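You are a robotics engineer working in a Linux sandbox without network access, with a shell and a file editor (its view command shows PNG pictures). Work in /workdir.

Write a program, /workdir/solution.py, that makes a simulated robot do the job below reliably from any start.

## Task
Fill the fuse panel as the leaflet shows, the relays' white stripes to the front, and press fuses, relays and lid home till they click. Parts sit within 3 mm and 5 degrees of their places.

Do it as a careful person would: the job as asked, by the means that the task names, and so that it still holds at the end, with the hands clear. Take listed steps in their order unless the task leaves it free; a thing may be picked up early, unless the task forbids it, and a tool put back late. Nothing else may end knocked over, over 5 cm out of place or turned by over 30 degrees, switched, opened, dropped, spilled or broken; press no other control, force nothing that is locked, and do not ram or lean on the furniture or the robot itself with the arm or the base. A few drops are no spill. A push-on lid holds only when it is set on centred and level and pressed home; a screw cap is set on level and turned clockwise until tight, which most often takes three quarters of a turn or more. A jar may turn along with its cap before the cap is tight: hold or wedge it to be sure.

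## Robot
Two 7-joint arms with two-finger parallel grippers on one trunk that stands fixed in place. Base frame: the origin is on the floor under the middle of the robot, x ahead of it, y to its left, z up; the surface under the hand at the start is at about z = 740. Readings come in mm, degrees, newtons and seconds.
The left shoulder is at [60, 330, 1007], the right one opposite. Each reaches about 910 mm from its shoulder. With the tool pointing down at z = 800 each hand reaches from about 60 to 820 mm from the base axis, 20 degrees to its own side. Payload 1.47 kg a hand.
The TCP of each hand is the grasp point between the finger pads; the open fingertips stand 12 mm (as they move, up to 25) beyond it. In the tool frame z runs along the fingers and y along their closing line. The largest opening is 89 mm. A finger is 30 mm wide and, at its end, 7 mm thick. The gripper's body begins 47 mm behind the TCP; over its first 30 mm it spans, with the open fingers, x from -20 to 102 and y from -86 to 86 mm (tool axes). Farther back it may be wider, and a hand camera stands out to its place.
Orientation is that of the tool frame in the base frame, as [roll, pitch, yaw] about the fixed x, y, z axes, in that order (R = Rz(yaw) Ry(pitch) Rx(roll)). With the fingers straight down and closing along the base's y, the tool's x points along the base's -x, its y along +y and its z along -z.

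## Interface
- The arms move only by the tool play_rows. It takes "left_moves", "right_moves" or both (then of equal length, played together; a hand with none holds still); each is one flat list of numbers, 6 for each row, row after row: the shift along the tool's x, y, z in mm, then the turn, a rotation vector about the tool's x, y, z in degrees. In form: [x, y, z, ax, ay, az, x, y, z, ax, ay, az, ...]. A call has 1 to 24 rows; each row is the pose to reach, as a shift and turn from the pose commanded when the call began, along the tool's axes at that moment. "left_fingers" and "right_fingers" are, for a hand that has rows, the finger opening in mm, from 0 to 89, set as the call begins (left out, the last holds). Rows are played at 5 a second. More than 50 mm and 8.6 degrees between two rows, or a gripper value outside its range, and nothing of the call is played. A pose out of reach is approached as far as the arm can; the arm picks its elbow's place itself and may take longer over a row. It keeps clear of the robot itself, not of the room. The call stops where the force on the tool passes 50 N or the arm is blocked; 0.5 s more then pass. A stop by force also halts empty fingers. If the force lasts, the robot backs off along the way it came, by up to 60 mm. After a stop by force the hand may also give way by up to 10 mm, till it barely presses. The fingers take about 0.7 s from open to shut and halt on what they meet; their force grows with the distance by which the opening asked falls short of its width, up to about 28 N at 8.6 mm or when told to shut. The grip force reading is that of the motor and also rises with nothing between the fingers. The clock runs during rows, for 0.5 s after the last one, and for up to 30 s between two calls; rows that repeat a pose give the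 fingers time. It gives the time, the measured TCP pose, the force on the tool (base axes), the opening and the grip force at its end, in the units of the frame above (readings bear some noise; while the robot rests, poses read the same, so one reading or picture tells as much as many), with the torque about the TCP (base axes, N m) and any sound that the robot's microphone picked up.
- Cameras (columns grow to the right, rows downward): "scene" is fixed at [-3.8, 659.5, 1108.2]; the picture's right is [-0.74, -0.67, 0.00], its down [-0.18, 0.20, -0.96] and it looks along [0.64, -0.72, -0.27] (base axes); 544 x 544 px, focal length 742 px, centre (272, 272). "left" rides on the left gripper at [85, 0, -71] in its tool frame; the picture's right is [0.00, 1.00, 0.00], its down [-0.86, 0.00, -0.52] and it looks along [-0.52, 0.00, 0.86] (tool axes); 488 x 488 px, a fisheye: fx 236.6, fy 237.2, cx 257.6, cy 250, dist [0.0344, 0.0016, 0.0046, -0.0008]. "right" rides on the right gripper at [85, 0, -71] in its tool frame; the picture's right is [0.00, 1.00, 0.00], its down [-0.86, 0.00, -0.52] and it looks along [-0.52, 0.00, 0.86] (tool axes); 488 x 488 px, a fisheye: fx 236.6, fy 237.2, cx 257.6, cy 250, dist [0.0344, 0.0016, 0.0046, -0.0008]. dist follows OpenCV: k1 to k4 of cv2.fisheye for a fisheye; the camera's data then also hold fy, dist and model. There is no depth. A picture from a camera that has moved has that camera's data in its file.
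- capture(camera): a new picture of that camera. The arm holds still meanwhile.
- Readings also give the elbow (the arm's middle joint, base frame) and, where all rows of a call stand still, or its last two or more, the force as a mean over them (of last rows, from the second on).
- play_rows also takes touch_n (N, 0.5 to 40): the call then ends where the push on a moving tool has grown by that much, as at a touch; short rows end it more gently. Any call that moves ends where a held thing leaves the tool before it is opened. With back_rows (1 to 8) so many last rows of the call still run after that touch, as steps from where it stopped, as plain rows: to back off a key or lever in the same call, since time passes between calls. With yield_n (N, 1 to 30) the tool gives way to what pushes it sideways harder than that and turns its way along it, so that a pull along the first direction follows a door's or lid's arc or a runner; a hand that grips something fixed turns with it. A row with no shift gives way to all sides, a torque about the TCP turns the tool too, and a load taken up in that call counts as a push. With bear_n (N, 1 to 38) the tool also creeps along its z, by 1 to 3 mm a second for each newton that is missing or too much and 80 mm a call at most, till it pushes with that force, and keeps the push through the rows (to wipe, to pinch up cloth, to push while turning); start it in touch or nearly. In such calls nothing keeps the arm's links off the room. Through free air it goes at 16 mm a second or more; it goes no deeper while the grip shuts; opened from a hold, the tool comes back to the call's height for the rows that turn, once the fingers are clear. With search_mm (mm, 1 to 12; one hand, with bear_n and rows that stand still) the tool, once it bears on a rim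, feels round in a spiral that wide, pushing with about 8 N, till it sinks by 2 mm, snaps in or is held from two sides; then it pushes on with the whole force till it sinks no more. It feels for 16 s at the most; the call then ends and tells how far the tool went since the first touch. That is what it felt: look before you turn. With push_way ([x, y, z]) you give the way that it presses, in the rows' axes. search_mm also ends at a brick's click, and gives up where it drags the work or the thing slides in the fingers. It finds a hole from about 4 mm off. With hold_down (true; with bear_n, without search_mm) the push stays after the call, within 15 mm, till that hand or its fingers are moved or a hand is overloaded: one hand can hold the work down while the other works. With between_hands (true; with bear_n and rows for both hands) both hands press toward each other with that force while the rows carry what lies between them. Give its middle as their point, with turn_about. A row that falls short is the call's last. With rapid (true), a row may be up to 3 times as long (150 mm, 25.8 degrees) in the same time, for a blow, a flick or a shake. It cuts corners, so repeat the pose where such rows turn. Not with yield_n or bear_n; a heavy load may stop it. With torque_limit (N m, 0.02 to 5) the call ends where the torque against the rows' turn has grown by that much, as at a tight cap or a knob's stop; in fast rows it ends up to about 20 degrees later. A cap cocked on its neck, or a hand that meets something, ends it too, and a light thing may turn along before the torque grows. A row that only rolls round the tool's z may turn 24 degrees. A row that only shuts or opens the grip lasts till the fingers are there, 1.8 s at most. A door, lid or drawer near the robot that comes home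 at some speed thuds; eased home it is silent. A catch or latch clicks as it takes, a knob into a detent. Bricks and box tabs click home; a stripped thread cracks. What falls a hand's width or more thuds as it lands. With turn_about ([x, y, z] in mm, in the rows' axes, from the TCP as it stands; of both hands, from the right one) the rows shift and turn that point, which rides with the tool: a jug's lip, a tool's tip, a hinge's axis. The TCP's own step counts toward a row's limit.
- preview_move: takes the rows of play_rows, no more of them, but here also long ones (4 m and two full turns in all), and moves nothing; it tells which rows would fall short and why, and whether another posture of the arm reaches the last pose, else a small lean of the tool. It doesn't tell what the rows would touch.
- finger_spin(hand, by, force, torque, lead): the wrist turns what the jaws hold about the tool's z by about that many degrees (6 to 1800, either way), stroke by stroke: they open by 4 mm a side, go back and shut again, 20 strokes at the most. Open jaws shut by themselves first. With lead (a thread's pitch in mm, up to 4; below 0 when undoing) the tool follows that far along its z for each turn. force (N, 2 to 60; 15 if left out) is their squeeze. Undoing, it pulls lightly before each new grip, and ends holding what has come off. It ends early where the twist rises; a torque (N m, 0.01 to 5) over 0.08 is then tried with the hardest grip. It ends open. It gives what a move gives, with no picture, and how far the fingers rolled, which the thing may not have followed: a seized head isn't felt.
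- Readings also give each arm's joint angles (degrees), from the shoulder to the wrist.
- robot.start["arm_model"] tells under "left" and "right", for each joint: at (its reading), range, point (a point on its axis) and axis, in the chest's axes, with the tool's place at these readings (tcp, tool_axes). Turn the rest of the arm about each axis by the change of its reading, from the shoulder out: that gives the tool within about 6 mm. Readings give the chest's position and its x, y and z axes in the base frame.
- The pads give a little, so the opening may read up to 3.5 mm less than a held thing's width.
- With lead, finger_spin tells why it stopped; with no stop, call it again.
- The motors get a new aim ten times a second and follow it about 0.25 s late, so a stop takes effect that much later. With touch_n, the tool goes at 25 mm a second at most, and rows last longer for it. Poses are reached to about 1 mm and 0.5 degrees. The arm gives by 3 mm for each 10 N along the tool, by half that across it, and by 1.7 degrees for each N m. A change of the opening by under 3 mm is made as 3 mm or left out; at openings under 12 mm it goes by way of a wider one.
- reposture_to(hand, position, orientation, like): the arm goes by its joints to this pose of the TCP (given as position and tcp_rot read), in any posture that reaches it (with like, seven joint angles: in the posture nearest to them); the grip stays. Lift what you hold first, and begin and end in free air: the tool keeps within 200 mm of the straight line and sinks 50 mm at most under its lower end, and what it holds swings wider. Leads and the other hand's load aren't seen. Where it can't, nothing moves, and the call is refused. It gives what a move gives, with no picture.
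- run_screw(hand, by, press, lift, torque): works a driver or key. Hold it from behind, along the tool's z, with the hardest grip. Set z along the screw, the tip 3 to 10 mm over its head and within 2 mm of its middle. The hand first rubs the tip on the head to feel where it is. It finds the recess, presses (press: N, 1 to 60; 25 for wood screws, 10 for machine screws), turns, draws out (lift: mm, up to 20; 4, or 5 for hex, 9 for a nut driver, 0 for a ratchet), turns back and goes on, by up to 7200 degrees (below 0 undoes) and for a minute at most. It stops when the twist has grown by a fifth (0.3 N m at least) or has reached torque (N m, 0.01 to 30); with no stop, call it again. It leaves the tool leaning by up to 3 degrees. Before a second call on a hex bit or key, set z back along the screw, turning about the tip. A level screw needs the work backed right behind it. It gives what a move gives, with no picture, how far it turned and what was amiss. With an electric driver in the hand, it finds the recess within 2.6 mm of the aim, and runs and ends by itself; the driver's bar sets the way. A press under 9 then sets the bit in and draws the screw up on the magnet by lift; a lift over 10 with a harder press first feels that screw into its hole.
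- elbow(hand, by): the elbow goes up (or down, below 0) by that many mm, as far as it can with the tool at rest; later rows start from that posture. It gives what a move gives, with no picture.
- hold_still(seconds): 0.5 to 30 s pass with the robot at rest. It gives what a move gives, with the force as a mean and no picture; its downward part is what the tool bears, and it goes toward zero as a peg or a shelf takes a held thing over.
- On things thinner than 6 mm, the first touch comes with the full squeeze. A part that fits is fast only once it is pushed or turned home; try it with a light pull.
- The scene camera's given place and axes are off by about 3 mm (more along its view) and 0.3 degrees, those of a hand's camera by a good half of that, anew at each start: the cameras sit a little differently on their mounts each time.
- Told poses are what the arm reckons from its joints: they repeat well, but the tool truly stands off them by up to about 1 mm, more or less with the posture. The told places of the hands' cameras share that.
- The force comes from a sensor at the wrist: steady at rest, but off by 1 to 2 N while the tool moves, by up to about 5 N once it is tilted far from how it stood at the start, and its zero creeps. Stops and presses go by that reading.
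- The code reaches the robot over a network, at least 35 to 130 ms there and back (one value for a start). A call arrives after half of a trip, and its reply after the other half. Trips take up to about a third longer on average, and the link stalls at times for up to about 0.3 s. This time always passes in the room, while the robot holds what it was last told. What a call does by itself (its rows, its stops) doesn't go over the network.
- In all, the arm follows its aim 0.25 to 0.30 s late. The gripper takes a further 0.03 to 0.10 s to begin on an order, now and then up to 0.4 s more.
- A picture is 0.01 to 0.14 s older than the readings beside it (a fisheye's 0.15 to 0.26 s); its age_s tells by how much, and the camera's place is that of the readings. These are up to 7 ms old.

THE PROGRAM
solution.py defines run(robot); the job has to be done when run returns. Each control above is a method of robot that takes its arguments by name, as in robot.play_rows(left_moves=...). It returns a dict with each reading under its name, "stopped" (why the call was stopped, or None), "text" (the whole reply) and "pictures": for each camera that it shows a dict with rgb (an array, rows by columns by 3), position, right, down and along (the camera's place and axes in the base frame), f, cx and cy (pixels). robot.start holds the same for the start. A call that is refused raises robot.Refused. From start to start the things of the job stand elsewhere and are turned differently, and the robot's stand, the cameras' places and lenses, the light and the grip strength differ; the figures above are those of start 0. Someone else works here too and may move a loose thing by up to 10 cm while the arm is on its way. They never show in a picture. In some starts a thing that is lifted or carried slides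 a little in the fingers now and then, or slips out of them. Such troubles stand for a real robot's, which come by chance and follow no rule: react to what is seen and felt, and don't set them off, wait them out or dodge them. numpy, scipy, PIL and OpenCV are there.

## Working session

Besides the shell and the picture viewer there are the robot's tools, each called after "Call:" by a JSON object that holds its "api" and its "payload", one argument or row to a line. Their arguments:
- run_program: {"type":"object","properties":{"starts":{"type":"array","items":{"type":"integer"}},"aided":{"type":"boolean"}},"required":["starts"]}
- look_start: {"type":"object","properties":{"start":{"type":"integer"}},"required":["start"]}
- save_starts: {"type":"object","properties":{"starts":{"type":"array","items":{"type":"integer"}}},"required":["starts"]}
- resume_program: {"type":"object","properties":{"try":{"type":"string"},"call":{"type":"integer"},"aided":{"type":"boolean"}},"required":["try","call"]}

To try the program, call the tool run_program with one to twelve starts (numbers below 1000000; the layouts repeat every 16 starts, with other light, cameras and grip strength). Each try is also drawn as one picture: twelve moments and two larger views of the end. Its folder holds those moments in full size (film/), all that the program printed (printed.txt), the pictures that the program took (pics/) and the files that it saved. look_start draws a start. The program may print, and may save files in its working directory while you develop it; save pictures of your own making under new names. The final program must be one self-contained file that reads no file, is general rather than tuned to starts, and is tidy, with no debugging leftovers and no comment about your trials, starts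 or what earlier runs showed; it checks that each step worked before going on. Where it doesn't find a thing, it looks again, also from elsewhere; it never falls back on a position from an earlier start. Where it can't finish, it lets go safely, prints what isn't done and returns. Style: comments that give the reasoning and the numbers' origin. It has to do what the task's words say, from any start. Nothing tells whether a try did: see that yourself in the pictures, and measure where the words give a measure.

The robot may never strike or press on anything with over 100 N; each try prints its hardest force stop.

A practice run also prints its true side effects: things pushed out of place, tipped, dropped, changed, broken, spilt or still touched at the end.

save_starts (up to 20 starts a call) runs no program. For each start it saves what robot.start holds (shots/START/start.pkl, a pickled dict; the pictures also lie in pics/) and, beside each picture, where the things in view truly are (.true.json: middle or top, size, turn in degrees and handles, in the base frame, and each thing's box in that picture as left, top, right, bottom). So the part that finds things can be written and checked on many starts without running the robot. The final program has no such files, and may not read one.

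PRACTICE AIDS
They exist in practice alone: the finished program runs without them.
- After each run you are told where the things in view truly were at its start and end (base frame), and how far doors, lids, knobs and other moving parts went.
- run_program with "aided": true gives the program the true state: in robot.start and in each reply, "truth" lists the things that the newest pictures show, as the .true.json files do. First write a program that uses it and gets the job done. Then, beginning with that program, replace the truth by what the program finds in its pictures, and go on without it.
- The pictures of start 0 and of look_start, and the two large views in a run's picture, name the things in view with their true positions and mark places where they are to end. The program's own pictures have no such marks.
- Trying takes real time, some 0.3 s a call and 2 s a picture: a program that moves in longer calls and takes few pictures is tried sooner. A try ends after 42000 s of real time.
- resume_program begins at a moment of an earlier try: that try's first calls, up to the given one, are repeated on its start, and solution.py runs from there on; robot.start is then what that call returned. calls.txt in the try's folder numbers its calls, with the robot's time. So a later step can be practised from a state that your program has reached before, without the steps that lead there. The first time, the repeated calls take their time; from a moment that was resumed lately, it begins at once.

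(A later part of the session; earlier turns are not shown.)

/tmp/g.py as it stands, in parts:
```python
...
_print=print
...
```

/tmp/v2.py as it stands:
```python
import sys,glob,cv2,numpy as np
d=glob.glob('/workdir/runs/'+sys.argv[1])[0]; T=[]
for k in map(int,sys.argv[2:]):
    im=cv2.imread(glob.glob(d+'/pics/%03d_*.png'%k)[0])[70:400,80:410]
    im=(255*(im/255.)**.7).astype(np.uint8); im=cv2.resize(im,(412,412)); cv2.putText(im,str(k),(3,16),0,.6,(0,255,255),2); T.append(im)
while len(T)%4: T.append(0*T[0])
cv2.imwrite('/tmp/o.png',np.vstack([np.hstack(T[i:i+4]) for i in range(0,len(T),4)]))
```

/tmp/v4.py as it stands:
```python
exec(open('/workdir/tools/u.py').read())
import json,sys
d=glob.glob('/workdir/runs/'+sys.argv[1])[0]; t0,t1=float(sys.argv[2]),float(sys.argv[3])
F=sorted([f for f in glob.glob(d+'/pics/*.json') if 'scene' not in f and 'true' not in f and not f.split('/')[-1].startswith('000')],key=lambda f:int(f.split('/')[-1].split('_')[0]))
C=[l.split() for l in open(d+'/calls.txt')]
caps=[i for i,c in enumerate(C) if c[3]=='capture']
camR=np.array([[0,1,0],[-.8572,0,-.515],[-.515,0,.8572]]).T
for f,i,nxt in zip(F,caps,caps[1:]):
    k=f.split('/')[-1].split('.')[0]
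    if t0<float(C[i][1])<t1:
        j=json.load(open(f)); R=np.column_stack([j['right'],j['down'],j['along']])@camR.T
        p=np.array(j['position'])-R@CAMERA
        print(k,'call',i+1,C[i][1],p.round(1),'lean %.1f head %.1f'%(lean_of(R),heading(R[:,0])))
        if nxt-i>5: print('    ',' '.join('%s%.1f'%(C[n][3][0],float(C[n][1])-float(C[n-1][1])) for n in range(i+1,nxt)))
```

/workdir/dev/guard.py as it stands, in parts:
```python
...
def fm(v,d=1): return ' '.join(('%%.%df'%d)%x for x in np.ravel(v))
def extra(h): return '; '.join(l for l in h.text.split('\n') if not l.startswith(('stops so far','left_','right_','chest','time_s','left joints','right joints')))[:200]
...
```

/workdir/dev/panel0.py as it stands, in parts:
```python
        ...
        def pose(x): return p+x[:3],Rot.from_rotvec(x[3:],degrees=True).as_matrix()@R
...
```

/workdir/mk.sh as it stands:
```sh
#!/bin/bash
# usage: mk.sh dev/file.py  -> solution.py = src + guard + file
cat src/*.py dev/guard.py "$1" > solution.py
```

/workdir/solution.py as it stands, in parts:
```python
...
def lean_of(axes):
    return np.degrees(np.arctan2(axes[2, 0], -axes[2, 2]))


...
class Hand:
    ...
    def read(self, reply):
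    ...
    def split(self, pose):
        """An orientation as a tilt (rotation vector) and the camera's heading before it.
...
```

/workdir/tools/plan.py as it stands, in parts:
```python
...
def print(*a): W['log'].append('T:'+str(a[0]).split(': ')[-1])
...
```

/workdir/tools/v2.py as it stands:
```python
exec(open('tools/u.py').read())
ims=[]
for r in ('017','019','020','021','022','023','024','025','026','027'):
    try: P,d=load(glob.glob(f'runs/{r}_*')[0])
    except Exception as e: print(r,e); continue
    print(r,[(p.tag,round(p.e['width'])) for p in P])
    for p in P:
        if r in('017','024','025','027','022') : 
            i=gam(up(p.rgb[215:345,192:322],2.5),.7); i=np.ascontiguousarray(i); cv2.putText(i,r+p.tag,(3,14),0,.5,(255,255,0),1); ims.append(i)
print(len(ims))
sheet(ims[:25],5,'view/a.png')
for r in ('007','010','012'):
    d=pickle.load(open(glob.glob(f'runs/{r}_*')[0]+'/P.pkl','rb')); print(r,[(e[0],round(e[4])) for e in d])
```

```bash
cd /workdir && python3 /tmp/v2.py 049_start717 642 649 653 739 756 771 775 828 && cp /tmp/o.png /tmp/o1.png; python3 /tmp/v4.py 049_start718 0 2000 | grep -B1 -A0 -E "^     .{250,}" | cut -c1-700 | head -30
```

```text
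475_left call 428 550.8 [ 605.5 -106.4  833.7] lean 8.1 head -0.5
     p1.1 p0.8 p0.8 p0.9 p0.8 p0.8 p0.8 p0.8 p0.8 p0.8 p0.8 p0.8 p0.8 p0.9 p0.8 p0.8 p1.0 p0.8 p1.0 p1.0 p0.8 p0.8 p0.8 p0.8 p0.9 p0.8 p0.8 p0.8 p0.8 p0.8 p1.0 p0.8 p1.0 p1.0 p0.8 p0.9 p0.8 p0.8 p0.8 p0.8 p0.8 p0.8 p0.8 p0.8 p0.9 p0.8 p0.8 p0.8 p0.8 p0.8 p0.8 p0.8 p0.8 p0.8 p0.8 p0.8 p0.8 p1.3 p1.0 p1.1 p1.6 p1.4 p1.2 p1.6 p1.0 p0.8 p0.8 p0.8 p0.8 p0.8 p0.9 p0.8 p0.8 p0.8 p0.8 p0.8 p0.8 p0.8 p0.8 p0.8 p0.8 p0.8 p0.8 p0.8 p0.9 p0.8 p0.8 p0.8 p0.8 p0.8 p1.3 p1.2 p0.8 p0.8 p0.8 p0.8 p0.9 p0.8 p0.8 p0.8 p0.8 p0.8 p0.8 p0.8 p0.8 p0.8 p0.9 p0.8 p0.8 p0.8 p0.8 p0.8 p0.8 p0.8 p0.8 p0.9 p0.8 p0.8 p1.3 p0.8 p1.4 p4.4 p1.0 p3.2 h1.1
--
711_right call 657 816.7 [ 613.  -104.2  846.3] lean 1.9 head 0.1
     p1.1 p0.8 p0.8 p0.8 p0.8 p0.8 p0.8 p0.8 p0.8 p0.8 p0.8 p0.8 p0.9 p0.8 p0.8 p0.8 p0.8 p0.8 p0.8 p0.8 p0.8 p0.8 p0.8 p0.9 p0.8 p0.8 p1.0 p0.8 p1.0 p1.0 p1.6 p1.4 p1.0 p1.6 p1.0 p0.8 p0.8 p0.9 p0.8 p0.8 p0.8 p0.8 p0.8 p0.8 p0.8 p0.8 p0.8 p0.8 p0.9 p0.8 p1.0 p1.4 p1.8 p1.6 h1.1
--
1232_left call 1167 1415.2 [604.8 -15.9 825.1] lean 8.7 head -0.1
     p1.1 p0.8 p0.8 p0.8 p0.8 p0.8 p0.9 p0.8 p0.8 p0.8 p0.8 p0.8 p0.8 p0.8 p0.8 p0.8 p0.8 p0.8 p0.8 p0.9 p0.8 p0.8 p0.8 p0.8 p1.0 p0.8 p1.1 p1.0 p1.6 p1.6 p1.0 p2.2 p1.0 p0.9 p0.8 p0.8 p0.8 p0.8 p0.8 p0.8 p0.8 p0.8 p0.9 p0.8 p0.8 p0.8 p0.8 p0.8 p0.8 p0.8 p0.8 p0.8 p0.9 p1.0 p0.8 p1.6 p1.4 p1.9 p1.7 h1.2
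--
1329_left call 1263 1519.6 [604.6 -49.9 825.5] lean 9.2 head -0.3
     p1.1 p0.8 p0.8 p0.8 p0.9 p0.8 p0.9 p0.8 p0.8 p0.8 p0.8 p0.9 p0.8 p0.8 p0.8 p0.8 p0.8 p0.8 p0.8 p0.8 p0.9 p0.8 p0.8 p0.8 p1.0 p0.8 p1.0 p1.0 p1.6 p1.6 p1.3 p2.2 p1.0 p0.8 p0.9 p0.8 p0.8 p0.8 p0.8 p0.8 p0.8 p0.8 p0.8 p0.8 p0.9 p0.7 p0.8 p0.9 p0.8 p0.8 p0.8 p0.8 p0.8 p0.8 p1.0 p0.8 p1.6 p1.8 p1.6 h1.1
```

View /tmp/o1.png

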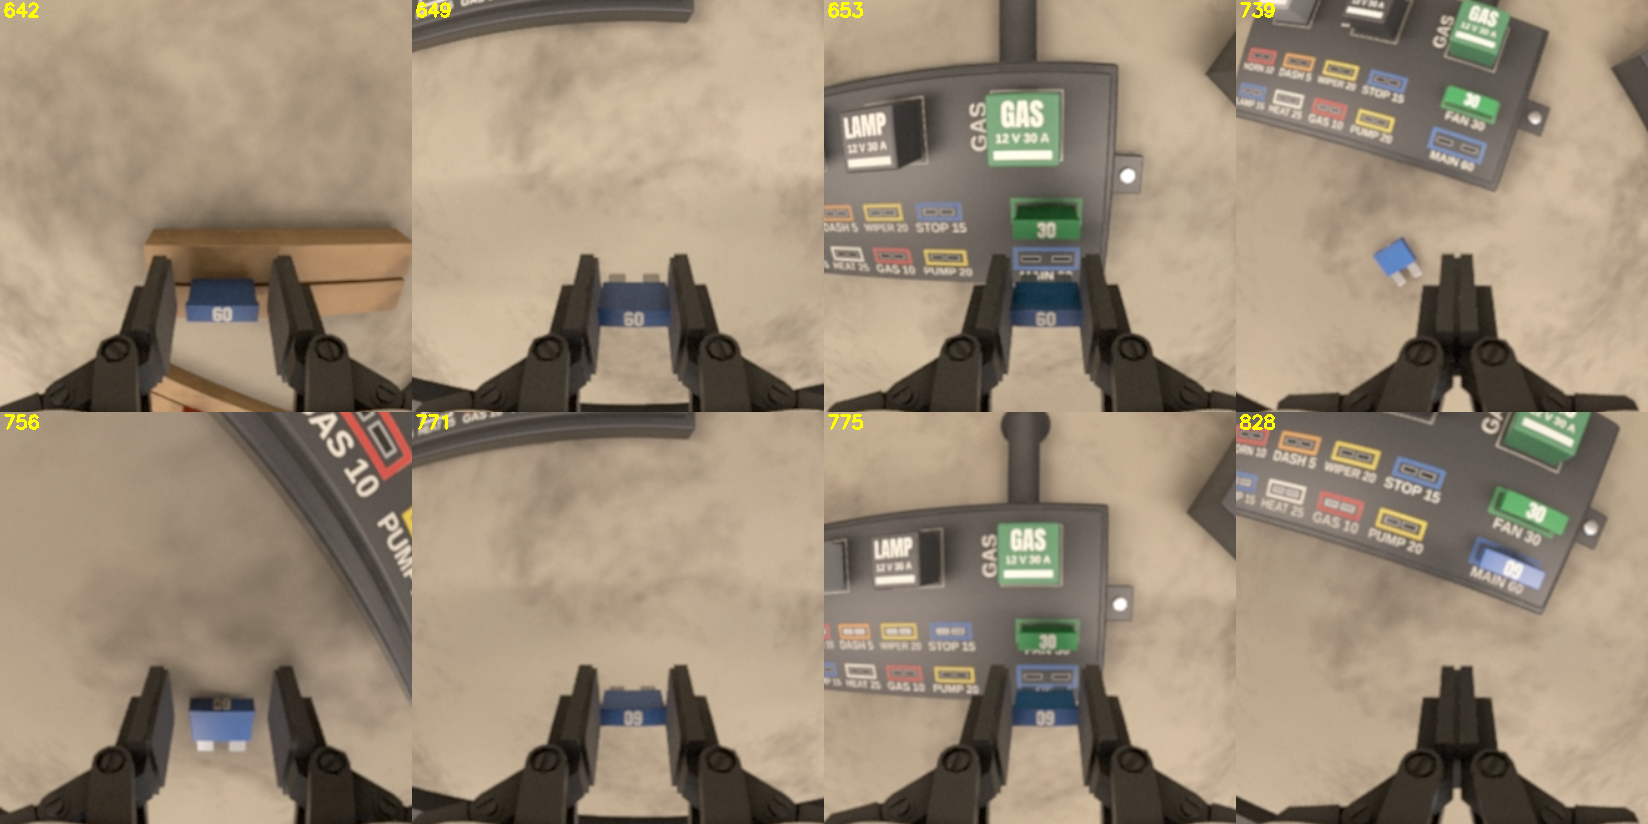

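```bash
cd /workdir && cat src/48_grips.py; cat dev/guard.py; grep -n "maxi" src/10*.py src/42*.py src/30*.py | head -20
```

```text
# ---------------------------------------------------------------------- grips
# Every part is taken by its ends, so that the fingers fit between its neighbours in the panel
# and the camera looks at it from behind. A grasp is the tool's pose in the part's frame.

Grip = namedtuple("Grip", [
    "opening",   # before the grip
    "width",     # as read in the grip; the lid is held by its handle
    "floor",     # height of the fingers' lowest corner above the part's underside
    "seat",      # height of that underside above the panel when it is home
    "entry",     # the way from where the part meets the panel till it is home
    "hop",       # a little less than the width of its socket's funnel
    "probe"])    # the force at which a part that has found its way in has given way
GRIPS = {"relay": Grip(45, 28.4, 4, .8, 10.7, 1.9, 16),
         "maxi": Grip(41, 29.3, 4, .6, 12, 1.6, 15),
         "blade": Grip(27, 19.1, 2, .1, 6.4, 1.3, 9),
         "lid": Grip(85, 69.9, 48, -12, 12, 2.2, 9)}
# How far a load may be off the planned grasp (spreads for search: ahead, along the closing line
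# and up): as it is taken, once it has pivoted between the pads, and once it has slid too.
TAKEN, PIVOTED, SLID = DOUBTS = ((2.5, .4, .5, .5, 1.2, .5), (1.5, .6, .7, .5, 10, .5),
                                 (2.5, .6, 4, .5, 10, .5))
SEEN = (1.5, 1.5, .3, 0, 0, 3)             # the same for a resting part, as examine tells it
LEANS = (10, 16, 22, 28, 34, 40, 46, 52)   # leaning the tool lets the arm reach farther
TIP_FROM, TIP_TO = -30, 60     # the widest leans at which camera and wrist keep off the table
# Leans: while a fuse is pivoted; that at which it would be upright as its blades reach the edge
# that turns it; and that at which it is upright once they have slid off that edge.
PIVOT_LEAN, PIVOT_EDGE, PIVOT_TO = 50, 22, 10


def end_grasp(kind, lean):
    """For an upright part. The more the fingers lean, the nearer their corner comes to it."""
    grip, axes = GRIPS[kind], tool_axes(90, lean)
    ahead = min(SHAPES[kind].depth, 28) / 4 + 8 * max(0, 1 - lean / 45)
    corner = np.array([0, -ahead, grip.floor])
    return Pose(corner - axes @ [-15, 0, finger_length(grip.width)], axes)


def relay_grasp(relay, towards, lean):
    """For a relay however it rests: the fingertips 4 mm beyond the middle of its body."""
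    axes = tool_axes(towards, lean)
    return relay.pose.inverse() * Pose(relay.middle - 21 * axes[:, 2], axes)


def flat_grasp(fuse, towards):
    """For a fallen fuse: its cap 5 mm inside the fingers' corner, their tips 1 mm off the floor."""
    shape, axes = fuse.shape, tool_axes(towards, 0)
    cap = fuse.pose.at(UP * (shape.height - 1.5))
    corner = 10 if axes[:, 0] @ fuse.pose.R[:, 2] < -.5 else -10
    tip = finger_length(GRIPS[fuse.kind].width) + 1 - shape.depth / 2
    return fuse.pose.inverse() * Pose(cap - axes @ [corner, 0, tip], axes)


def rough_grasps(part):
    """Grasps from all round, good only for shifting a part, as (awkwardness, grasp, opening).

    Pads that meet it askew turn it square as they shut. Upright fingers may take it by
    either end of their width; leaning ones have only their lowest corner.
    """
    heights, hull = part.pose.at(part.shape.corners)[:, 2], part.hull(0)
    centre = np.append(hull.mean(0)[:2], max(heights.min() + 1, heights.max() - 14))
    in_slot = part.upright and part.kind in HOLDERS
    # Best shut along an axis that lies level: from end to end, else from face to face.
    square = heading(part.pose.R[:, np.argmin(abs(part.pose.R[2]) + [0, .3, .6])]) + 90
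    for angle in range(0, 360, 90 if in_slot else 15):
        towards = square + angle
        span = np.ptp(hull @ level(towards + 90))
        askew = abs(wrap(angle, 90)) + abs(wrap(angle, 180)) / 6
        for lean, back in ((0, 3), (0, 15), (0, 27), (20, 3), (40, 3)):
            axes, corner = tool_axes(towards, lean), centre - back * level(towards)
            tool = Pose(corner - axes @ [-15, 0, finger_length(span)], axes)
            yield (askew + lean / 2) / 5 + (back != 15), part.pose.inverse() * tool, span + 8

# ---- development harness
import pickle, time
np.set_printoptions(precision=2,suppress=True,linewidth=200)
class Guard:
    def __init__(s,robot,calls=2500,seconds=2400):
        s._r=robot; s.start=robot.start; s.Refused=robot.Refused; s.n=0; s.calls=calls; s.end=time.time()+seconds; s.truth=robot.start.get('truth'); s.last=robot.start
    def __getattr__(s,k):
        f=getattr(s._r,k)
        def g(**kw):
            s.n+=1
            if s.n>s.calls or time.time()>s.end: raise SystemExit('budget spent')
            o=f(**kw)
            if 'truth' in o: s.truth=o['truth']
            if 'time_s' in o: s.last=o
            return o
        return g
def dump(pic,tag,**kw):
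    return dict(tag=tag,rgb=pic.rgb.astype(np.uint8),f=pic.focal[0],fy=pic.focal[1],cx=pic.centre[0],cy=pic.centre[1],dist=pic.dist,position=pic.told.p,right=pic.told.R[:,0],down=pic.told.R[:,1],along=pic.told.R[:,2],tool=(pic.tool.p,pic.tool.R),**kw)
def fm(v,d=1): return ' '.join(('%%.%df'%d)%x for x in np.ravel(v))
def extra(h): return '; '.join(l for l in h.text.split('\n') if not l.startswith(('stops so far','left_','right_','chest','time_s','left joints','right joints')))[:200]
class Rec:
    def __init__(s,robot,*hands): s.D=[]; s.r=robot; s.h=hands
    def shot(s,h,tag):
        p=h.picture(); s.D.append(dump(p,tag,hand=h.name,width=h.width,q=h.joints,truth=s.r.truth))
        pickle.dump(dict(D=s.D,mount={h.name:h.mount for h in s.h}),open('D.pkl','wb')); return p
    def tr(s,name):
        return [(t['centre'],t['yaw'],t.get('tilt')) for t in s.r.truth if t['name']==name]
src/10_geometry.py:68:    return vector / np.maximum(np.linalg.norm(vector, axis=-1, keepdims=True), 1e-9)
src/42_shape.py:77:    "maxi": Shape((28.2, 6.2), (29.2, 8.9), 21.5, 12.6, blade_tips(8, 8.2, 12.6)),
src/42_shape.py:100:        images.append(np.dstack([np.maximum(like, filled), picture.colours]))
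src/42_shape.py:143:    spread, middle = np.maximum(spread, 1e-3), prior.at(shape.middle)
src/30_panel.py:15:    + [("maxi", "green", 75, -11.5), ("maxi", "blue", 75, -38.5)]
src/30_panel.py:23:FRAMES = {"blade": (11.45, 3.9, 2.2), "maxi": (16.65, 5.9, 2.4), "relay": (16.3, 16.2, 1.3)}
src/30_panel.py:42:        on_frame = abs(np.maximum(abs(x - sx) - width, abs(y - sy) - depth)) < line / 2
```

```bash
cd /workdir && cat > dev/full.py <<'EOF'

# ---- log of every call
_call3=Hand.call
def _call4(h,control,**k):
    _call3(h,control,**k)
    r=_G['r']; L=r.last
    with open('all.txt','a') as f:
        _print(r.n,'%.1f'%L['time_s'],h.name[0],'>'.join([x.name for x in traceback.extract_stack() if x.name in ('push_home','feel_way_in','press','resisted','let_go','pick','put_down','travel')]),'p',fm(h.pose.p),'lean %.1f'%lean_of(h.pose.R),'F',fm(h.force),'T',fm(L[h.name+'_torque'],2),'w',h.width,L[h.name+'_grasp_force'],'|',extra(h)[:160],'|',' '.join(l[-30:] for l in h.text.split('\n') if l.startswith('stops so far')) if h.stopped else '',file=f)
Hand.call=_call4
EOF
cat dev/main.py dev/full.py > /tmp/g.py && ./mk.sh /tmp/g.py && python3 -c "import ast;ast.parse(open('solution.py').read())"
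```

```text
(no output)
```

Call:
{"api": "run_program", "payload": {
  "starts": [717,718],
  "aided": true
}}

```text
start 717: the program ran to its end; ended at 1382 s after 1155 calls; force stops 0; side effects: none; picture: runs/050_start717/film.png
truly, at the start (base frame, mm): grey relay middle [533.0, -329.0, 759.0], turned -71.0 degrees; black relay middle [408.0, -395.0, 759.0], turned -118.0 degrees; green relay middle [481.0, -192.0, 754.0], turned -115.0 degrees; green maxi fuse middle [729.0, 169.0, 764.0], turned -63.0 degrees; blue maxi fuse middle [702.0, 223.0, 764.0], turned -63.0 degrees; red blade fuse middle [595.0, 189.0, 757.0], turned -97.0 degrees; orange blade fuse middle [546.0, 149.0, 757.0], turned -97.0 degrees; yellow blade fuse middle [584.0, 98.0, 757.0], turned -97.0 degrees; blue blade fuse middle [557.0, 241.0, 757.0], turned -97.0 degrees; blue blade fuse middle [589.0, 144.0, 757.0], turned -97.0 degrees; white blade fuse middle [540.0, 104.0, 757.0], turned -97.0 degrees; red blade fuse middle [551.0, 195.0, 757.0], turned -97.0 degrees; yellow blade fuse middle [601.0, 235.0, 757.0], turned -97.0 degrees; panel lid middle [761.0, -362.0, 772.0], turned -34.0 degrees; long fuse holder middle [570.0, 169.0, 747.0], turned -97.0 degrees; short fuse holder middle [716.0, 196.0, 750.0], turned -63.0 degrees
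truly, at the end (base frame, mm): grey relay middle [670.0, -14.0, 785.0], turned -90.0 degrees; black relay middle [670.0, -80.0, 784.0], turned -90.0 degrees; green relay middle [670.0, -146.0, 784.0], turned -90.0 degrees; green maxi fuse middle [628.0, -155.0, 781.0], turned -90.0 degrees; blue maxi fuse middle [601.0, -155.0, 781.0], turned -90.0 degrees; red blade fuse middle [601.0, -65.0, 779.0], turned -90.0 degrees; orange blade fuse middle [628.0, -31.0, 779.0], turned -90.0 degrees; yellow blade fuse middle [601.0, -99.0, 779.0], turned -90.0 degrees; blue blade fuse middle [628.0, -99.0, 779.0], turned -90.0 degrees; blue blade fuse middle [601.0, 3.0, 779.0], turned -90.0 degrees; white blade fuse middle [601.0, -31.0, 780.0], turned -90.0 degrees; red blade fuse middle [628.0, 3.0, 779.0], turned -90.0 degrees; yellow blade fuse middle [628.0, -65.0, 779.0], turned -90.0 degrees; panel lid middle [640.0, -80.0, 796.0], turned -90.0 degrees

start 718: the program ran to its end; ended at 1449 s after 1236 calls; force stops 0; side effects: none; picture: runs/050_start718/film.png
truly, at the start (base frame, mm): grey relay middle [476.0, -195.0, 759.0], turned -85.0 degrees; black relay middle [468.0, -337.0, 759.0], turned -85.0 degrees; green relay middle [502.0, -258.0, 754.0], turned 161.0 degrees; green maxi fuse middle [685.0, 165.0, 764.0], turned -74.0 degrees; blue maxi fuse middle [669.0, 222.0, 764.0], turned -74.0 degrees; red blade fuse middle [597.0, 282.0, 757.0], turned -87.0 degrees; orange blade fuse middle [555.0, 234.0, 757.0], turned -87.0 degrees; yellow blade fuse middle [601.0, 190.0, 757.0], turned -87.0 degrees; blue blade fuse middle [550.0, 325.0, 757.0], turned -87.0 degrees; blue blade fuse middle [599.0, 236.0, 757.0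], turned -87.0 degrees; white blade fuse middle [557.0, 188.0, 757.0], turned -87.0 degrees; red blade fuse middle [553.0, 280.0, 757.0], turned -87.0 degrees; yellow blade fuse middle [594.0, 328.0, 757.0], turned -87.0 degrees; panel lid middle [686.0, -327.0, 772.0], turned -104.0 degrees; long fuse holder middle [576.0, 258.0, 747.0], turned -87.0 degrees; short fuse holder middle [677.0, 193.0, 750.0], turned -74.0 degrees
truly, at the end (base frame, mm): grey relay middle [670.0, 36.0, 784.0], turned -90.0 degrees; black relay middle [670.0, -30.0, 784.0], turned -90.0 degrees; green relay middle [670.0, -96.0, 784.0], turned -90.0 degrees; green maxi fuse middle [628.0, -105.0, 781.0], turned -90.0 degrees; blue maxi fuse middle [601.0, -105.0, 781.0], turned -90.0 degrees; red blade fuse middle [601.0, -15.0, 780.0], turned -90.0 degrees; orange blade fuse middle [628.0, 19.0, 779.0], turned -90.0 degrees; yellow blade fuse middle [628.0, -15.0, 780.0], turned -90.0 degrees; blue blade fuse middle [601.0, 53.0, 779.0], turned -90.0 degrees; blue blade fuse middle [628.0, -49.0, 779.0], turned -90.0 degrees; white blade fuse middle [601.0, 19.0, 779.0], turned -90.0 degrees; red blade fuse middle [628.0, 53.0, 779.0], turned -90.0 degrees; yellow blade fuse middle [601.0, -49.0, 779.0], turned -90.0 degrees; panel lid middle [640.0, -30.0, 796.0], turned -90.0 degrees; long fuse holder middle [576.0, 258.0, 747.0], turned -87.0 degrees
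```

```bash
cd /workdir; for s in 717 718; do echo == $s; grep -E "=====|press|resists|push_home|>>>|#|!" runs/050_start$s/trace.txt | grep -v -E "measure|check|picked|panel #" | cut -c1-230; done
```

```text
== 717
[46 70s] ===== relay grey -66 30.3
[98 131s] press CLICK xy 0.2 0.4 | 9.3/3 7.1/2 6.5/6 5.5/6 5.1/8 4.5/12 3.7/15 0.4/16 2.9/19 side 3.2 drift 1.6 true 670 -14 785 t0
[109 143s] ===== relay black 0 30.3
[161 199s] press CLICK xy -0.2 -0.1 | 8.0/4 7.1/2 6.7/5 6.4/6 5.7/8 4.6/10 3.8/16 3.1/21 2.5/24 side 3.1 drift 1.4 true 670 -80 784 t0
[174 216s] ===== relay green 66 30.3
[202 255s] >>> green relay: it slipped out of the fingers
[233 302s] >>> green relay: it slipped out of the fingers
[363 486s] press CLICK xy -0.3 0.2 | 8.6/5 8.5/7 5.4/4 5.3/7 5.0/8 4.0/10 3.1/15 2.3/21 2.1/21 side 3.7 drift 1.6 true 670 -146 784 t0
[374 498s] ===== maxi green 75 -11.5
[432 571s] press in xy 0.2 0.2 | 10.2/2 7.9/2 7.2/3 6.5/4 4.6/4 4.0/7 2.7/11 -0.5/12 2.2/14 side 3.2 drift 1.0 true 628 -155 782 t0
[434 572s]   resists True
[436 576s] push_home
[456 601s] press CLICK xy 0.5 -0.2 | 0.8/2 0.6/5 0.6/6 0.8/9 0.7/11 -0.2/12 side 1.6 drift 0.8 true 628 -155 782 t1
[466 612s] ===== maxi blue 75 -38.5
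[524 680s] press CLICK xy -0.5 -0.2 | 9.1/3 6.3/3 6.3/4 6.2/4 4.1/5 3.3/8 2.4/12 1.5/16 1.5/16 side 2.6 drift 1.3 true 601 -155 781 t1
[535 693s] ===== blade red -83 -11.5
[588 751s] press CLICK xy 0.3 -0.4 | 6.5/3 6.0/4 5.9/5 5.7/8 5.4/9 4.9/13 4.3/17 2.8/21 2.8/21 side 3.2 drift 0.7 true 628 3 779 t1
[599 764s] ===== blade orange -49 -11.5
[651 822s] press CLICK xy 0.0 -0.6 | 6.1/3 5.9/4 5.6/7 5.6/8 5.3/10 4.8/12 3.7/16 2.7/21 2.7/21 side 2.9 drift 0.8 true 628 -31 779 t0
[663 835s] ===== blade yellow -15 -11.5
[703 885s] press miss xy 0.3 0.0 | 9.2/5 9.2/6 9.2/8 9.2/10 9.1/1 9.2/10 side 2.7 drift 1.2 true 626 -64 786 t1
[727 904s] press in xy -0.1 -0.4 | 6.2/4 6.0/5 5.7/6 5.6/7 5.4/9 5.1/12 4.6/18 2.9/21 1.6/24 0.1/24 side 3.2 drift 1.1 true 628 -65 782 t3
[729 906s]   resists True
[731 909s] push_home
[755 930s] press CLICK xy 0.2 0.1 | 4.7/3 4.7/6 4.7/6 4.7/8 4.7/10 4.5/13 4.4/19 4.4/24 4.2/26 side 2.5 drift 1.3 true 628 -65 779 t2
[765 941s] ===== blade blue 19 -11.5
[817 999s] press CLICK xy 0.4 -0.1 | 7.5/2 7.1/3 6.3/5 6.0/6 5.9/7 5.6/10 5.1/16 3.7/19 3.5/20 side 3.0 drift 0.9 true 628 -99 779 t1
[829 1013s] ===== blade blue -83 -38.5
[883 1072s] press CLICK xy 0.0 -0.6 | 6.8/2 6.5/4 5.8/5 5.5/7 5.4/8 5.2/11 5.0/18 4.5/23 1.0/25 1.0/25 side 3.8 drift 1.2 true 601 3 779 t1
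[894 1084s] ===== blade white -49 -38.5
[951 1145s] press CLICK xy 0.0 0.1 | 7.8/3 7.1/4 6.9/4 6.6/6 6.2/9 6.0/12 5.5/16 5.3/20 2.5/24 -0.9/26 1.5/27 side 3.2 drift 0.8 true 601 -31 780 t0
[962 1158s] ===== blade red -15 -38.5
[1013 1215s] press CLICK xy -0.2 -0.5 | 6.3/4 5.9/5 5.8/7 5.7/8 5.6/11 5.6/14 3.4/17 -0.1/4 3.4/20 side 3.2 drift 0.8 true 601 -65 779 t1
[1024 1228s] ===== blade yellow 19 -38.5
[1079 1290s] press CLICK xy -0.5 0.2 | 6.3/2 5.6/4 5.2/5 4.9/7 4.6/9 4.5/11 3.1/16 2.5/20 -1.0/21 2.2/22 side 3.3 drift 0.7 true 601 -99 779 t1
[1091 1304s] ===== lid dark 0 0
[1150 1374s] press CLICK xy 0.2 -0.0 | 1.9/4 1.8/5 1.7/8 1.7/9 1.7/11 1.6/15 1.4/21 0.4/22 side 2.7 drift 0.5 true 640 -80 796 t0
== 718
[47 70s] ===== relay grey -66 30.3
[113 146s] press CLICK xy 0.1 -0.2 | 8.1/4 7.9/5 7.7/5 7.3/7 6.9/8 5.3/11 4.9/15 4.2/20 3.8/25 -1.2/25 2.9/29 side 4.9 drift 1.2 true 670 36 784 t1
[126 165s] ===== relay black 0 30.3
[178 222s] press CLICK xy -0.5 0.0 | 7.0/4 6.8/5 6.4/6 6.0/7 5.0/9 4.6/11 3.9/16 3.1/20 2.6/22 side 2.7 drift 1.0 true 670 -30 784 t0
[189 235s] ===== relay green 66 30.3
[311 402s] press CLICK xy 0.1 0.1 | 8.1/2 7.6/5 7.1/7 6.6/8 6.3/8 5.1/11 4.1/17 3.5/21 -0.7/21 2.8/25 side 3.6 drift 1.3 true 670 -96 784 t0
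[322 415s] ===== maxi green 75 -11.5
[371 477s] press miss xy -0.4 -0.7 | 10.3/2 10.3/4 10.3/7 10.1/7 10.0/10 9.9/12 9.8/15 side 3.5 drift 0.4 true 628 -105 792 t1
[395 497s] press CLICK xy 0.9 0.2 | 11.9/3 11.4/4 11.0/7 10.9/8 10.9/10 10.8/13 5.4/13 5.0/17 0.0/15 4.5/20 side 3.3 drift 0.6 true 628 -105 781 t0
[406 511s] ===== maxi blue 75 -38.5
[454 567s] press miss xy -0.3 0.0 | 10.4/2 10.4/5 10.4/7 10.4/7 10.4/9 10.4/13 10.3/17 side 2.4 drift 0.7 true 601 -105 793 t1
[470 581s] press miss xy 0.6 -0.3 | 11.8/2 11.8/4 11.8/7 11.8/8 11.8/10 11.8/13 11.8/17 side 2.6 drift 0.5 true 601 -105 792 t1
[487 595s] press miss xy -0.4 -0.4 | 12.1/2 12.0/5 11.8/6 11.6/8 11.7/10 11.7/13 11.6/3 11.6/16 side 2.9 drift 0.6 true 601 -105 793 t2
[501 608s] press miss xy 0.2 -0.4 | 12.4/2 12.4/5 12.4/6 12.4/8 12.4/10 12.4/14 12.4/16 side 2.3 drift 1.2 true 599 -105 795 t2
[527 633s] press miss xy 0.5 0.1 | 10.8/4 10.7/3 10.6/5 10.5/7 10.5/8 10.4/11 10.3/16 side 2.9 drift 0.5 true 601 -105 792 t1
[548 651s] press CLICK xy 0.3 0.0 | 13.0/2 13.0/5 11.7/4 11.7/7 11.6/8 11.5/12 5.8/10 5.1/15 4.7/16 side 3.0 drift 1.1 true 601 -105 781 t1
[559 664s] ===== blade red -83 -11.5
[614 726s] press in xy 0.0 0.0 | 6.5/3 6.1/5 5.4/7 5.3/8 5.2/11 4.7/14 3.5/17 3.0/22 1.4/25 0.3/27 side 3.0 drift 0.7 true 629 53 782 t5
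[616 728s]   resists True
[618 731s] push_home
[641 752s] press CLICK xy 0.5 0.3 | 4.0/2 4.0/4 3.9/7 4.0/8 3.9/10 3.8/14 3.7/20 3.9/27 3.9/27 side 2.7 drift 1.4 true 628 53 779 t2
[651 763s] ===== blade orange -49 -11.5
[705 824s] press CLICK xy 0.2 -0.4 | 7.5/2 6.5/4 6.1/6 5.6/7 5.5/8 5.3/12 5.2/17 4.3/22 2.0/26 2.0/26 side 3.7 drift 0.6 true 628 19 779 t3
[717 838s] ===== blade yellow -15 -11.5
[775 903s] press CLICK xy -0.1 -0.5 | 6.1/3 5.7/4 5.4/6 5.0/7 4.8/8 4.6/11 4.1/17 4.1/22 2.1/26 -1.4/26 0.9/28 side 3.4 drift 0.8 true 628 -15 780 t2
[787 917s] ===== blade blue 19 -11.5
[841 979s] press CLICK xy -0.1 -0.3 | 7.6/2 7.0/4 6.7/5 6.5/6 6.8/8 6.4/11 5.7/15 4.3/20 -0.2/20 3.9/23 side 3.1 drift 1.0 true 628 -49 779 t3
[853 993s] ===== blade blue -83 -38.5
[901 1050s] press CLICK xy -0.1 -0.2 | 6.0/4 5.9/5 5.5/8 5.3/10 5.1/11 5.0/16 3.3/19 3.3/19 side 4.0 drift 0.8 true 601 53 779 t0
[912 1065s] ===== blade white -49 -38.5
[996 1174s] press CLICK xy -0.0 -0.4 | 6.3/4 5.9/4 5.7/6 5.4/8 5.4/9 5.2/14 3.5/15 3.2/19 side 2.6 drift 0.8 true 601 19 779 t1
[1008 1188s] ===== blade red -15 -38.5
[1066 1254s] press CLICK xy 0.3 0.0 | 6.3/3 5.7/5 5.3/7 5.4/7 5.3/9 4.9/14 4.5/18 3.9/24 1.2/26 -1.7/28 0.6/29 side 4.7 drift 0.8 true 602 -15 780 t5
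[1077 1266s] ===== blade yellow 19 -38.5
[1134 1331s] press in xy 0.5 0.2 | 6.9/3 6.3/6 5.9/8 5.6/9 5.4/11 5.1/15 4.9/20 3.4/24 1.8/27 0.3/30 0.3/30 side 4.1 drift 0.9 true 601 -49 782 t3
[1136 1333s]   resists True
[1139 1337s] push_home
[1164 1360s] press CLICK xy -0.1 -0.3 | 4.4/3 4.3/6 4.3/7 4.2/9 4.2/10 4.1/15 4.0/20 3.8/26 0.3/26 3.8/29 side 2.4 drift 1.4 true 601 -49 779 t0
[1174 1371s] ===== lid dark 0 0
[1232 1442s] press CLICK xy 0.0 0.5 | 2.9/2 2.6/4 2.3/6 2.3/9 2.3/10 2.2/15 2.1/20 1.7/24 0.5/28 1.4/28 side 4.0 drift 1.0 true 640 -30 796 t0
```

```bash
cd /workdir && python3 /tmp/v4.py 049_start718 535 760 | cut -c1-330
```

```text
463_left call 417 535.2 [672.3 221.3 792.8] lean 10.1 head 11.0
     p1.2 p1.8 p1.8 p1.4 p3.4 h1.1
471_left call 424 545.9 [ 494.6 -104.8  859.1] lean 9.8 head 0.3
475_left call 428 550.8 [ 605.5 -106.4  833.7] lean 8.1 head -0.5
     p1.1 p0.8 p0.8 p0.9 p0.8 p0.8 p0.8 p0.8 p0.8 p0.8 p0.8 p0.8 p0.8 p0.9 p0.8 p0.8 p1.0 p0.8 p1.0 p1.0 p0.8 p0.8 p0.8 p0.8 p0.9 p0.8 p0.8 p0.8 p0.8 p0.8 p1.0 p0.8 p1.0 p1.0 p0.8 p0.9 p0.8 p0.8 p0.8 p0.8 p0.8 p0.8 p0.8 p0.8 p0.9 p0.8 p0.8 p0.8 p0.8 p0.8 p0.8 p0.8 p0.8 p0.8 p0.8 p0.8 p0.8 p1.3 p1.0 p1.1 p1.6 p1.4 p1.2 p1.6 p1.0 
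604_right call 554 665.7 [ 543.3 -129.8  877.1] lean 15.9 head 22.4
608_right call 558 669.9 [ 582.8 -206.6  843.1] lean 15.8 head 21.9
614_right call 563 675.5 [ 469.9 -165.5  843. ] lean 15.8 head 21.9
618_right call 567 683.2 [ 452.5 -252.6  963.8] lean 3.9 head 11.2
621_right call 570 686.4 [467.4 -24.8 963.9] lean 3.5 head 37.0
625_right call 574 692.2 [ 598.9 -106.8  815.4] lean -0.1 head -1.4
     p1.6 p1.0 p2.0 p1.8 p1.0 p1.6 p1.8 p1.5 p1.6 p3.2 p1.8 p1.4 p1.6 p2.1 p1.4 p1.6 h1.0
644_right call 592 720.3 [ 479.1 -144.8  843.9] lean 16.0 head 23.8
649_right call 597 725.5 [ 514.5 -216.1  843. ] lean 15.9 head 23.8
653_right call 601 729.3 [ 516.  -128.6  860.5] lean -0.1 head 23.9
656_right call 604 735.8 [ 452.1 -261.3  963.9] lean 3.8 head 9.9
659_right call 607 739.0 [464.9 -34.8 963.5] lean 4.0 head 35.9
663_right call 611 746.2 [ 534.2 -119.9  769.3] lean -0.4 head 24.6
     p1.6 p1.0 p1.6 p1.8 p1.8 p1.4 p3.0 p1.8 p2.8 p1.6 p2.2 p1.4 p1.6 h1.1
```

```bash
cd /workdir && cat > /tmp/st.py <<'EOF'
import glob,re,collections,numpy as np
R=collections.defaultdict(list)
for f in sorted(glob.glob('/workdir/runs/0[2-5]*/trace.txt')):
    kind=None; ph=False
    for l in open(f):
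        if '=====' in l: kind=l.split('=====')[1].split()[0]; ph=False
        elif 'push_home' in l and '#' not in l: ph=True
        elif 'picked' in l: ph=False
        elif ' press ' in l and '|' in l:
            res=l.split(' press ')[1].split()[0]
            pts=[tuple(map(float,p.split('/'))) for p in re.findall(r'-?\d+\.\d/-?\d+',l)]
            R[kind,ph].append((res,pts,f.split('/')[-2],l.strip()))
for k,v in sorted(R.items()):
    c=[max(p[1] for p in pts) for res,pts,*_ in v if res=='CLICK']
    print(k,len(v),collections.Counter(r[0] for r in v),'click force pct',np.percentile(c,[5,50,90,99,100]) if c else '')
print()
for k,v in sorted(R.items()):
    for res,pts,n,l in v:
        if max(p[1] for p in pts)>=36: print(k,n,l.split('press')[1][:190])
EOF
python3 /tmp/st.py | tail -75; grep -h "stops so far" runs/0[2-5]*/trace.txt | grep -v -E "hardest [0-4]?[0-9] N" | cut -c1-220 | tail -20
```

```text
('blade', False) 591 Counter({'CLICK': 340, 'in': 146, 'miss': 105}) click force pct [19.   24.   28.   31.61 34.  ]
('blade', True) 129 Counter({'CLICK': 129}) click force pct [20.8 27.  30.  31.  32. ]
('lid', False) 59 Counter({'CLICK': 58, 'miss': 1}) click force pct [16.   21.5  30.   32.43 33.  ]
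('maxi', False) 297 Counter({'CLICK': 130, 'miss': 115, 'in': 52}) click force pct [12. 16. 23. 25. 27.]
('maxi', True) 21 Counter({'CLICK': 21}) click force pct [12.  12.  14.  22.4 23. ]
('relay', False) 474 Counter({'miss': 239, 'CLICK': 234, 'in': 1}) click force pct [19.   24.   28.   30.67 32.  ]
('relay', True) 1 Counter({'CLICK': 1}) click force pct [18. 18. 18. 18. 18.]

('blade', False) 035_start14  in xy -0.1 0.2 | 6.7/2 6.7/4 6.5/5 6.4/7 6.3/9 5.8/12 5.5/17 5.4/22 5.1/27 4.7/33 4.4/38 4.3/39 side 3.4 drift 2.1 true 634 53 792 t2
('blade', False) 036_start103  in xy 0.1 -0.5 | 4.6/4 3.8/6 3.6/6 3.5/10 3.3/12 3.3/16 2.6/21 0.9/24 0.0/29 -0.1/35 -1.5/40 side 9.9 drift 1.7 true 601 53 781 t0
('blade', False) 038_start201  in xy 0.0 0.2 | -1.4/4 -1.8/6 -2.3/6 -3.5/6 -3.9/8 -4.1/11 -5.1/16 -6.1/19 -6.6/26 -6.6/31 -6.6/36 -6.6/39 side 2.5 drift 1.8
('blade', False) 038_start201  in xy 0.4 0.0 | 0.1/3 0.1/5 0.1/8 0.1/9 0.1/11 0.1/15 -0.2/21 -0.2/25 -0.2/32 -0.1/38 -0.1/40 side 3.1 drift 0.7
('blade', False) 038_start201  in xy 0.9 -0.7 | 1.8/3 1.8/6 1.6/8 1.1/8 0.7/9 0.1/13 -0.0/18 -0.0/22 0.1/29 0.1/35 -0.2/41 -0.2/41 side 2.6 drift 0.9
('blade', False) 042_start406  in xy 0.4 -0.1 | 8.8/4 8.3/5 8.0/7 7.8/9 7.7/10 7.5/13 7.3/19 6.4/21 4.3/24 3.8/29 2.4/32 1.2/37 0.1/3 0.4/38 side 8.2 drift 3.0 true 631 -99 783 t20
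('maxi', False) 035_start10  in xy -0.9 -0.1 | 1.5/3 1.5/5 1.4/7 1.4/8 1.4/9 1.4/13 1.3/18 1.3/24 1.3/31 1.2/36 -0.5/36 side 4.1 drift 1.0 true 676 -105 794 t180
('maxi', False) 038_start205  in xy 0.8 0.2 | 14.9/2 14.8/4 14.7/6 14.3/8 14.2/10 14.0/13 13.7/19 13.3/24 13.0/30 12.6/36 12.4/40 12.3/44 side 6.1 drift 2.0 true 616 -155 798 t76
('maxi', False) 038_start205  in xy -0.2 0.1 | 14.5/4 14.4/7 14.2/8 14.2/10 13.9/12 13.7/16 13.2/22 12.8/26 12.6/33 12.2/39 12.1/42 side 4.3 drift 2.2 true 615 -155 797 t75
('maxi', False) 038_start205  in xy 0.3 -0.2 | 12.9/3 12.8/4 12.7/7 12.6/8 12.5/10 12.2/14 11.8/20 11.4/26 11.1/30 10.9/36 10.6/43 10.6/43 side 4.3 drift 2.4 true 618 -155 798 t75
('maxi', False) 038_start205  in xy 0.4 -0.1 | 13.1/5 13.1/6 12.9/8 12.7/10 12.7/12 12.5/15 12.3/21 12.0/27 11.7/34 11.4/38 11.3/42 side 5.8 drift 1.9 true 618 -155 799 t77
('maxi', False) 038_start205  in xy 0.3 -0.0 | 16.4/6 16.3/6 16.2/8 16.1/11 16.0/12 15.8/14 15.5/22 14.8/28 14.5/33 14.5/38 14.3/42 side 5.0 drift 1.7 true 617 -155 801 t81
('maxi', False) 038_start205  in xy -0.3 -0.7 | 16.2/4 16.0/6 15.9/6 15.8/10 15.6/11 15.4/15 15.1/20 14.8/26 14.3/33 14.0/38 13.8/42 side 5.5 drift 1.8 true 617 -156 800 t80
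('maxi', False) 038_start205  in xy -0.2 1.2 | 15.8/3 15.6/5 15.6/7 15.4/8 15.3/10 15.1/12 14.8/19 14.6/24 14.3/32 14.0/36 13.4/43 13.4/43 side 4.7 drift 2.1 true 616 -155 800 t80
('maxi', False) 038_start205  in xy -0.0 0.5 | 15.7/3 15.5/5 15.3/8 15.2/10 15.1/12 14.9/15 14.5/22 14.1/27 14.1/31 13.8/37 13.2/44 13.2/44 side 4.5 drift 1.6 true 617 -156 801 t80
('maxi', False) 038_start205  in xy 0.9 0.4 | 16.2/4 16.1/6 16.0/10 15.9/10 15.8/13 15.4/16 15.0/22 14.7/29 14.4/33 14.2/40 15.7/6 14.0/44 side 5.7 drift 2.5 true 616 -155 801 t80
('maxi', False) 038_start205  in xy 0.1 -0.3 | 16.2/4 16.0/5 15.9/8 15.8/8 15.7/11 15.6/14 15.2/20 14.9/26 14.6/30 14.2/36 13.9/41 13.9/41 side 4.0 drift 1.9 true 620 -156 799 t77
('maxi', False) 038_start205  in xy -0.3 -0.6 | 16.1/4 16.0/7 15.8/6 15.7/9 15.5/12 15.3/14 14.9/20 14.7/26 14.4/32 13.9/37 13.7/40 13.6/43 side 5.9 drift 3.0 true 616 -156 801 t81
('maxi', False) 038_start205  in xy 0.2 -0.6 | 15.4/3 15.3/5 15.1/7 15.0/7 15.0/11 14.8/13 14.7/19 14.4/25 14.0/31 13.7/36 13.5/41 13.4/44 side 6.2 drift 2.2 true 617 -155 801 t81
('maxi', False) 038_start205  in xy 0.0 -0.2 | 15.9/3 15.8/6 15.7/6 15.6/9 15.5/9 15.3/15 15.0/18 14.8/24 14.4/30 14.1/36 13.8/41 13.8/41 side 3.8 drift 1.3 true 619 -155 798 t77
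('maxi', False) 038_start205  in xy -0.1 0.0 | 12.5/2 12.4/4 12.3/7 12.2/10 12.1/10 11.9/14 11.6/19 11.2/25 10.9/32 10.7/37 10.5/42 10.4/46 side 5.3 drift 1.8 true 620 -155 801 t80
('maxi', False) 038_start205  in xy 0.7 -0.2 | 14.6/3 14.5/5 14.4/7 14.3/8 14.2/12 14.1/15 13.8/21 13.6/27 13.3/33 13.1/38 12.8/44 12.8/44 side 5.6 drift 2.3 true 619 -155 803 t83
('maxi', False) 038_start205  in xy -0.0 0.3 | 15.4/3 15.2/6 15.1/6 15.0/8 14.9/10 14.7/13 14.2/19 14.0/25 13.8/31 13.6/38 13.1/44 13.1/44 side 5.4 drift 1.5 true 620 -154 803 t83
('maxi', False) 038_start205  in xy 0.6 -0.1 | 15.2/2 15.1/4 15.0/8 14.9/8 14.8/12 14.4/14 14.1/20 13.9/27 13.7/31 13.4/39 13.0/45 13.0/45 side 4.8 drift 2.6 true 619 -155 801 t80
('maxi', False) 038_start205  in xy 0.5 -0.2 | 16.4/3 16.3/6 16.2/8 16.0/8 15.9/11 15.8/15 15.4/21 15.0/26 14.7/30 14.4/36 14.1/43 14.1/43 side 5.4 drift 2.2 true 617 -156 801 t81
('maxi', False) 038_start205  in xy -0.2 -0.1 | 15.8/5 15.7/6 15.6/9 15.4/10 15.4/12 14.9/14 14.6/20 14.3/28 14.0/33 13.7/37 13.4/43 13.4/43 side 5.2 drift 2.3 true 616 -156 801 t80
('maxi', False) 038_start205  in xy -0.5 -0.2 | 12.7/2 12.7/4 12.6/6 12.4/8 12.4/8 12.2/12 11.8/17 11.5/23 11.2/29 10.9/35 10.7/40 10.8/43 side 4.4 drift 3.0 true 619 -156 801 t81
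('maxi', False) 038_start205  in xy 0.0 0.1 | 14.9/5 14.8/5 14.7/9 14.6/10 14.5/12 14.1/14 13.8/20 13.7/27 13.4/31 13.1/37 12.9/43 12.9/43 side 5.3 drift 1.9 true 620 -156 803 t83
('maxi', False) 038_start205  in xy 0.2 0.2 | 16.3/4 16.2/6 16.1/9 16.0/8 15.6/11 15.4/14 15.1/21 14.9/26 14.5/31 14.3/36 13.9/42 13.9/42 side 5.6 drift 2.4 true 616 -155 801 t81
('maxi', False) 038_start205  in xy 0.2 0.3 | 16.0/3 15.9/6 15.8/7 15.7/9 15.6/9 15.2/13 14.8/19 14.7/25 14.3/31 14.0/36 13.6/41 13.5/43 side 5.2 drift 2.4 true 617 -156 800 t80
('maxi', False) 038_start205  in xy 0.2 -0.1 | 15.8/3 15.7/7 15.7/8 15.5/9 15.4/11 15.3/15 14.9/21 14.5/25 14.1/31 14.0/37 13.5/42 13.5/42 side 5.4 drift 2.1 true 617 -155 801 t80
('maxi', False) 038_start205  in xy -0.0 -0.3 | 12.8/3 12.7/5 12.6/6 12.5/8 12.4/10 12.0/14 11.7/19 11.3/25 11.0/30 10.9/34 10.6/40 10.5/43 side 5.1 drift 2.9 true 618 -156 794 t69
('maxi', False) 038_start205  in xy -0.1 -0.6 | 12.5/2 12.4/4 12.3/6 12.2/8 12.1/9 11.9/13 11.6/19 11.2/25 10.9/33 10.7/37 10.3/44 10.3/44 side 5.1 drift 1.3 true 620 -155 802 t80
('maxi', False) 038_start205  in xy 0.1 -0.2 | 13.0/2 12.9/4 12.8/6 12.7/9 12.6/10 12.4/13 12.0/19 11.8/24 11.4/30 11.1/36 10.8/41 10.7/43 side 5.1 drift 2.7 true 619 -155 799 t77
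('maxi', False) 038_start205  in xy 0.2 0.4 | 11.1/4 11.0/5 10.9/9 10.8/8 10.7/12 10.5/14 10.2/20 9.9/25 9.9/30 9.1/37 8.8/41 8.7/43 side 5.0 drift 2.8 true 619 -155 798 t76
('maxi', False) 038_start205  in xy 0.4 0.8 | 11.9/2 11.8/4 11.7/6 11.6/8 11.5/11 11.2/13 10.8/18 10.5/23 10.2/30 10.1/36 9.7/41 9.7/41 side 5.0 drift 2.3 true 621 -155 796 t72
('maxi', False) 038_start205  in xy -0.1 0.4 | 12.0/2 11.9/4 11.9/6 11.5/7 11.4/9 11.2/13 11.0/19 10.7/24 10.3/30 10.0/35 9.8/40 9.7/42 side 5.7 drift 2.3 true 617 -155 798 t75
[1496 2066s]    # stops so far: 3, the hardest at 51 N ['install', '_seat2', 'seat', 'g', 'press']
[619 843s]    # stops so far: 1, the hardest at 50 N ['install', '_seat2', 'seat', 'g', 'press']
[774 998s]    # stops so far: 1, the hardest at 50 N ['advance', 'seat', 'feel_way_in', 'g', 'press']
[941 1175s]    # stops so far: 2, the hardest at 51 N ['seat', 'g', 'push_home', 'g', 'press']
[445 569s]    # stops so far: 1, the hardest at 56 N ['seat', 'g', 'push_home', 'g', 'press']
[855 1088s]    # stops so far: 1, the hardest at 50 N ['seat', 'g', 'push_home', 'g', 'press']
[355 451s]    # stops so far: 1, the hardest at 50 N ['seat', 'g', 'push_home', 'g', 'press']
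[523 710s]    # stops so far: 1, the hardest at 50 N ['advance', 'seat', 'feel_way_in', 'g', 'press']
[1275 1719s]    # stops so far: 1, the hardest at 50 N ['advance', 'seat', 'feel_way_in', 'g', 'press']
[1298 1770s]    # stops so far: 1, the hardest at 50 N ['advance', 'seat', 'feel_way_in', 'g', 'press']
[580 742s]    # stops so far: 1, the hardest at 50 N ['seat', 'g', 'push_home', 'g', 'press']
[531 660s]    # stops so far: 1, the hardest at 50 N ['advance', 'seat', 'feel_way_in', 'g', 'press']
[446 603s]    # stops so far: 1, the hardest at 50 N ['advance', 'seat', 'feel_way_in', 'g', 'press']
[1319 1778s]    # stops so far: 1, the hardest at 61 N ['seat', 'g', 'push_home', 'g', 'press']
[607 756s]    # stops so far: 1, the hardest at 50 N ['advance', 'seat', 'feel_way_in', 'g', 'press']
[833 1028s]    # stops so far: 1, the hardest at 50 N ['advance', 'seat', 'feel_way_in', 'g', 'press']
[631 833s]    # stops so far: 1, the hardest at 50 N ['seat', 'g', 'push_home', 'g', 'press']
[741 966s]    # stops so far: 1, the hardest at 50 N ['advance', 'seat', 'feel_way_in', 'g', 'press']
[1138 1416s]    # stops so far: 1, the hardest at 50 N ['advance', 'seat', 'feel_way_in', 'g', 'press']
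[1039 1290s]    # stops so far: 1, the hardest at 50 N ['seat', 'g', 'push_home', 'g', 'press']
```

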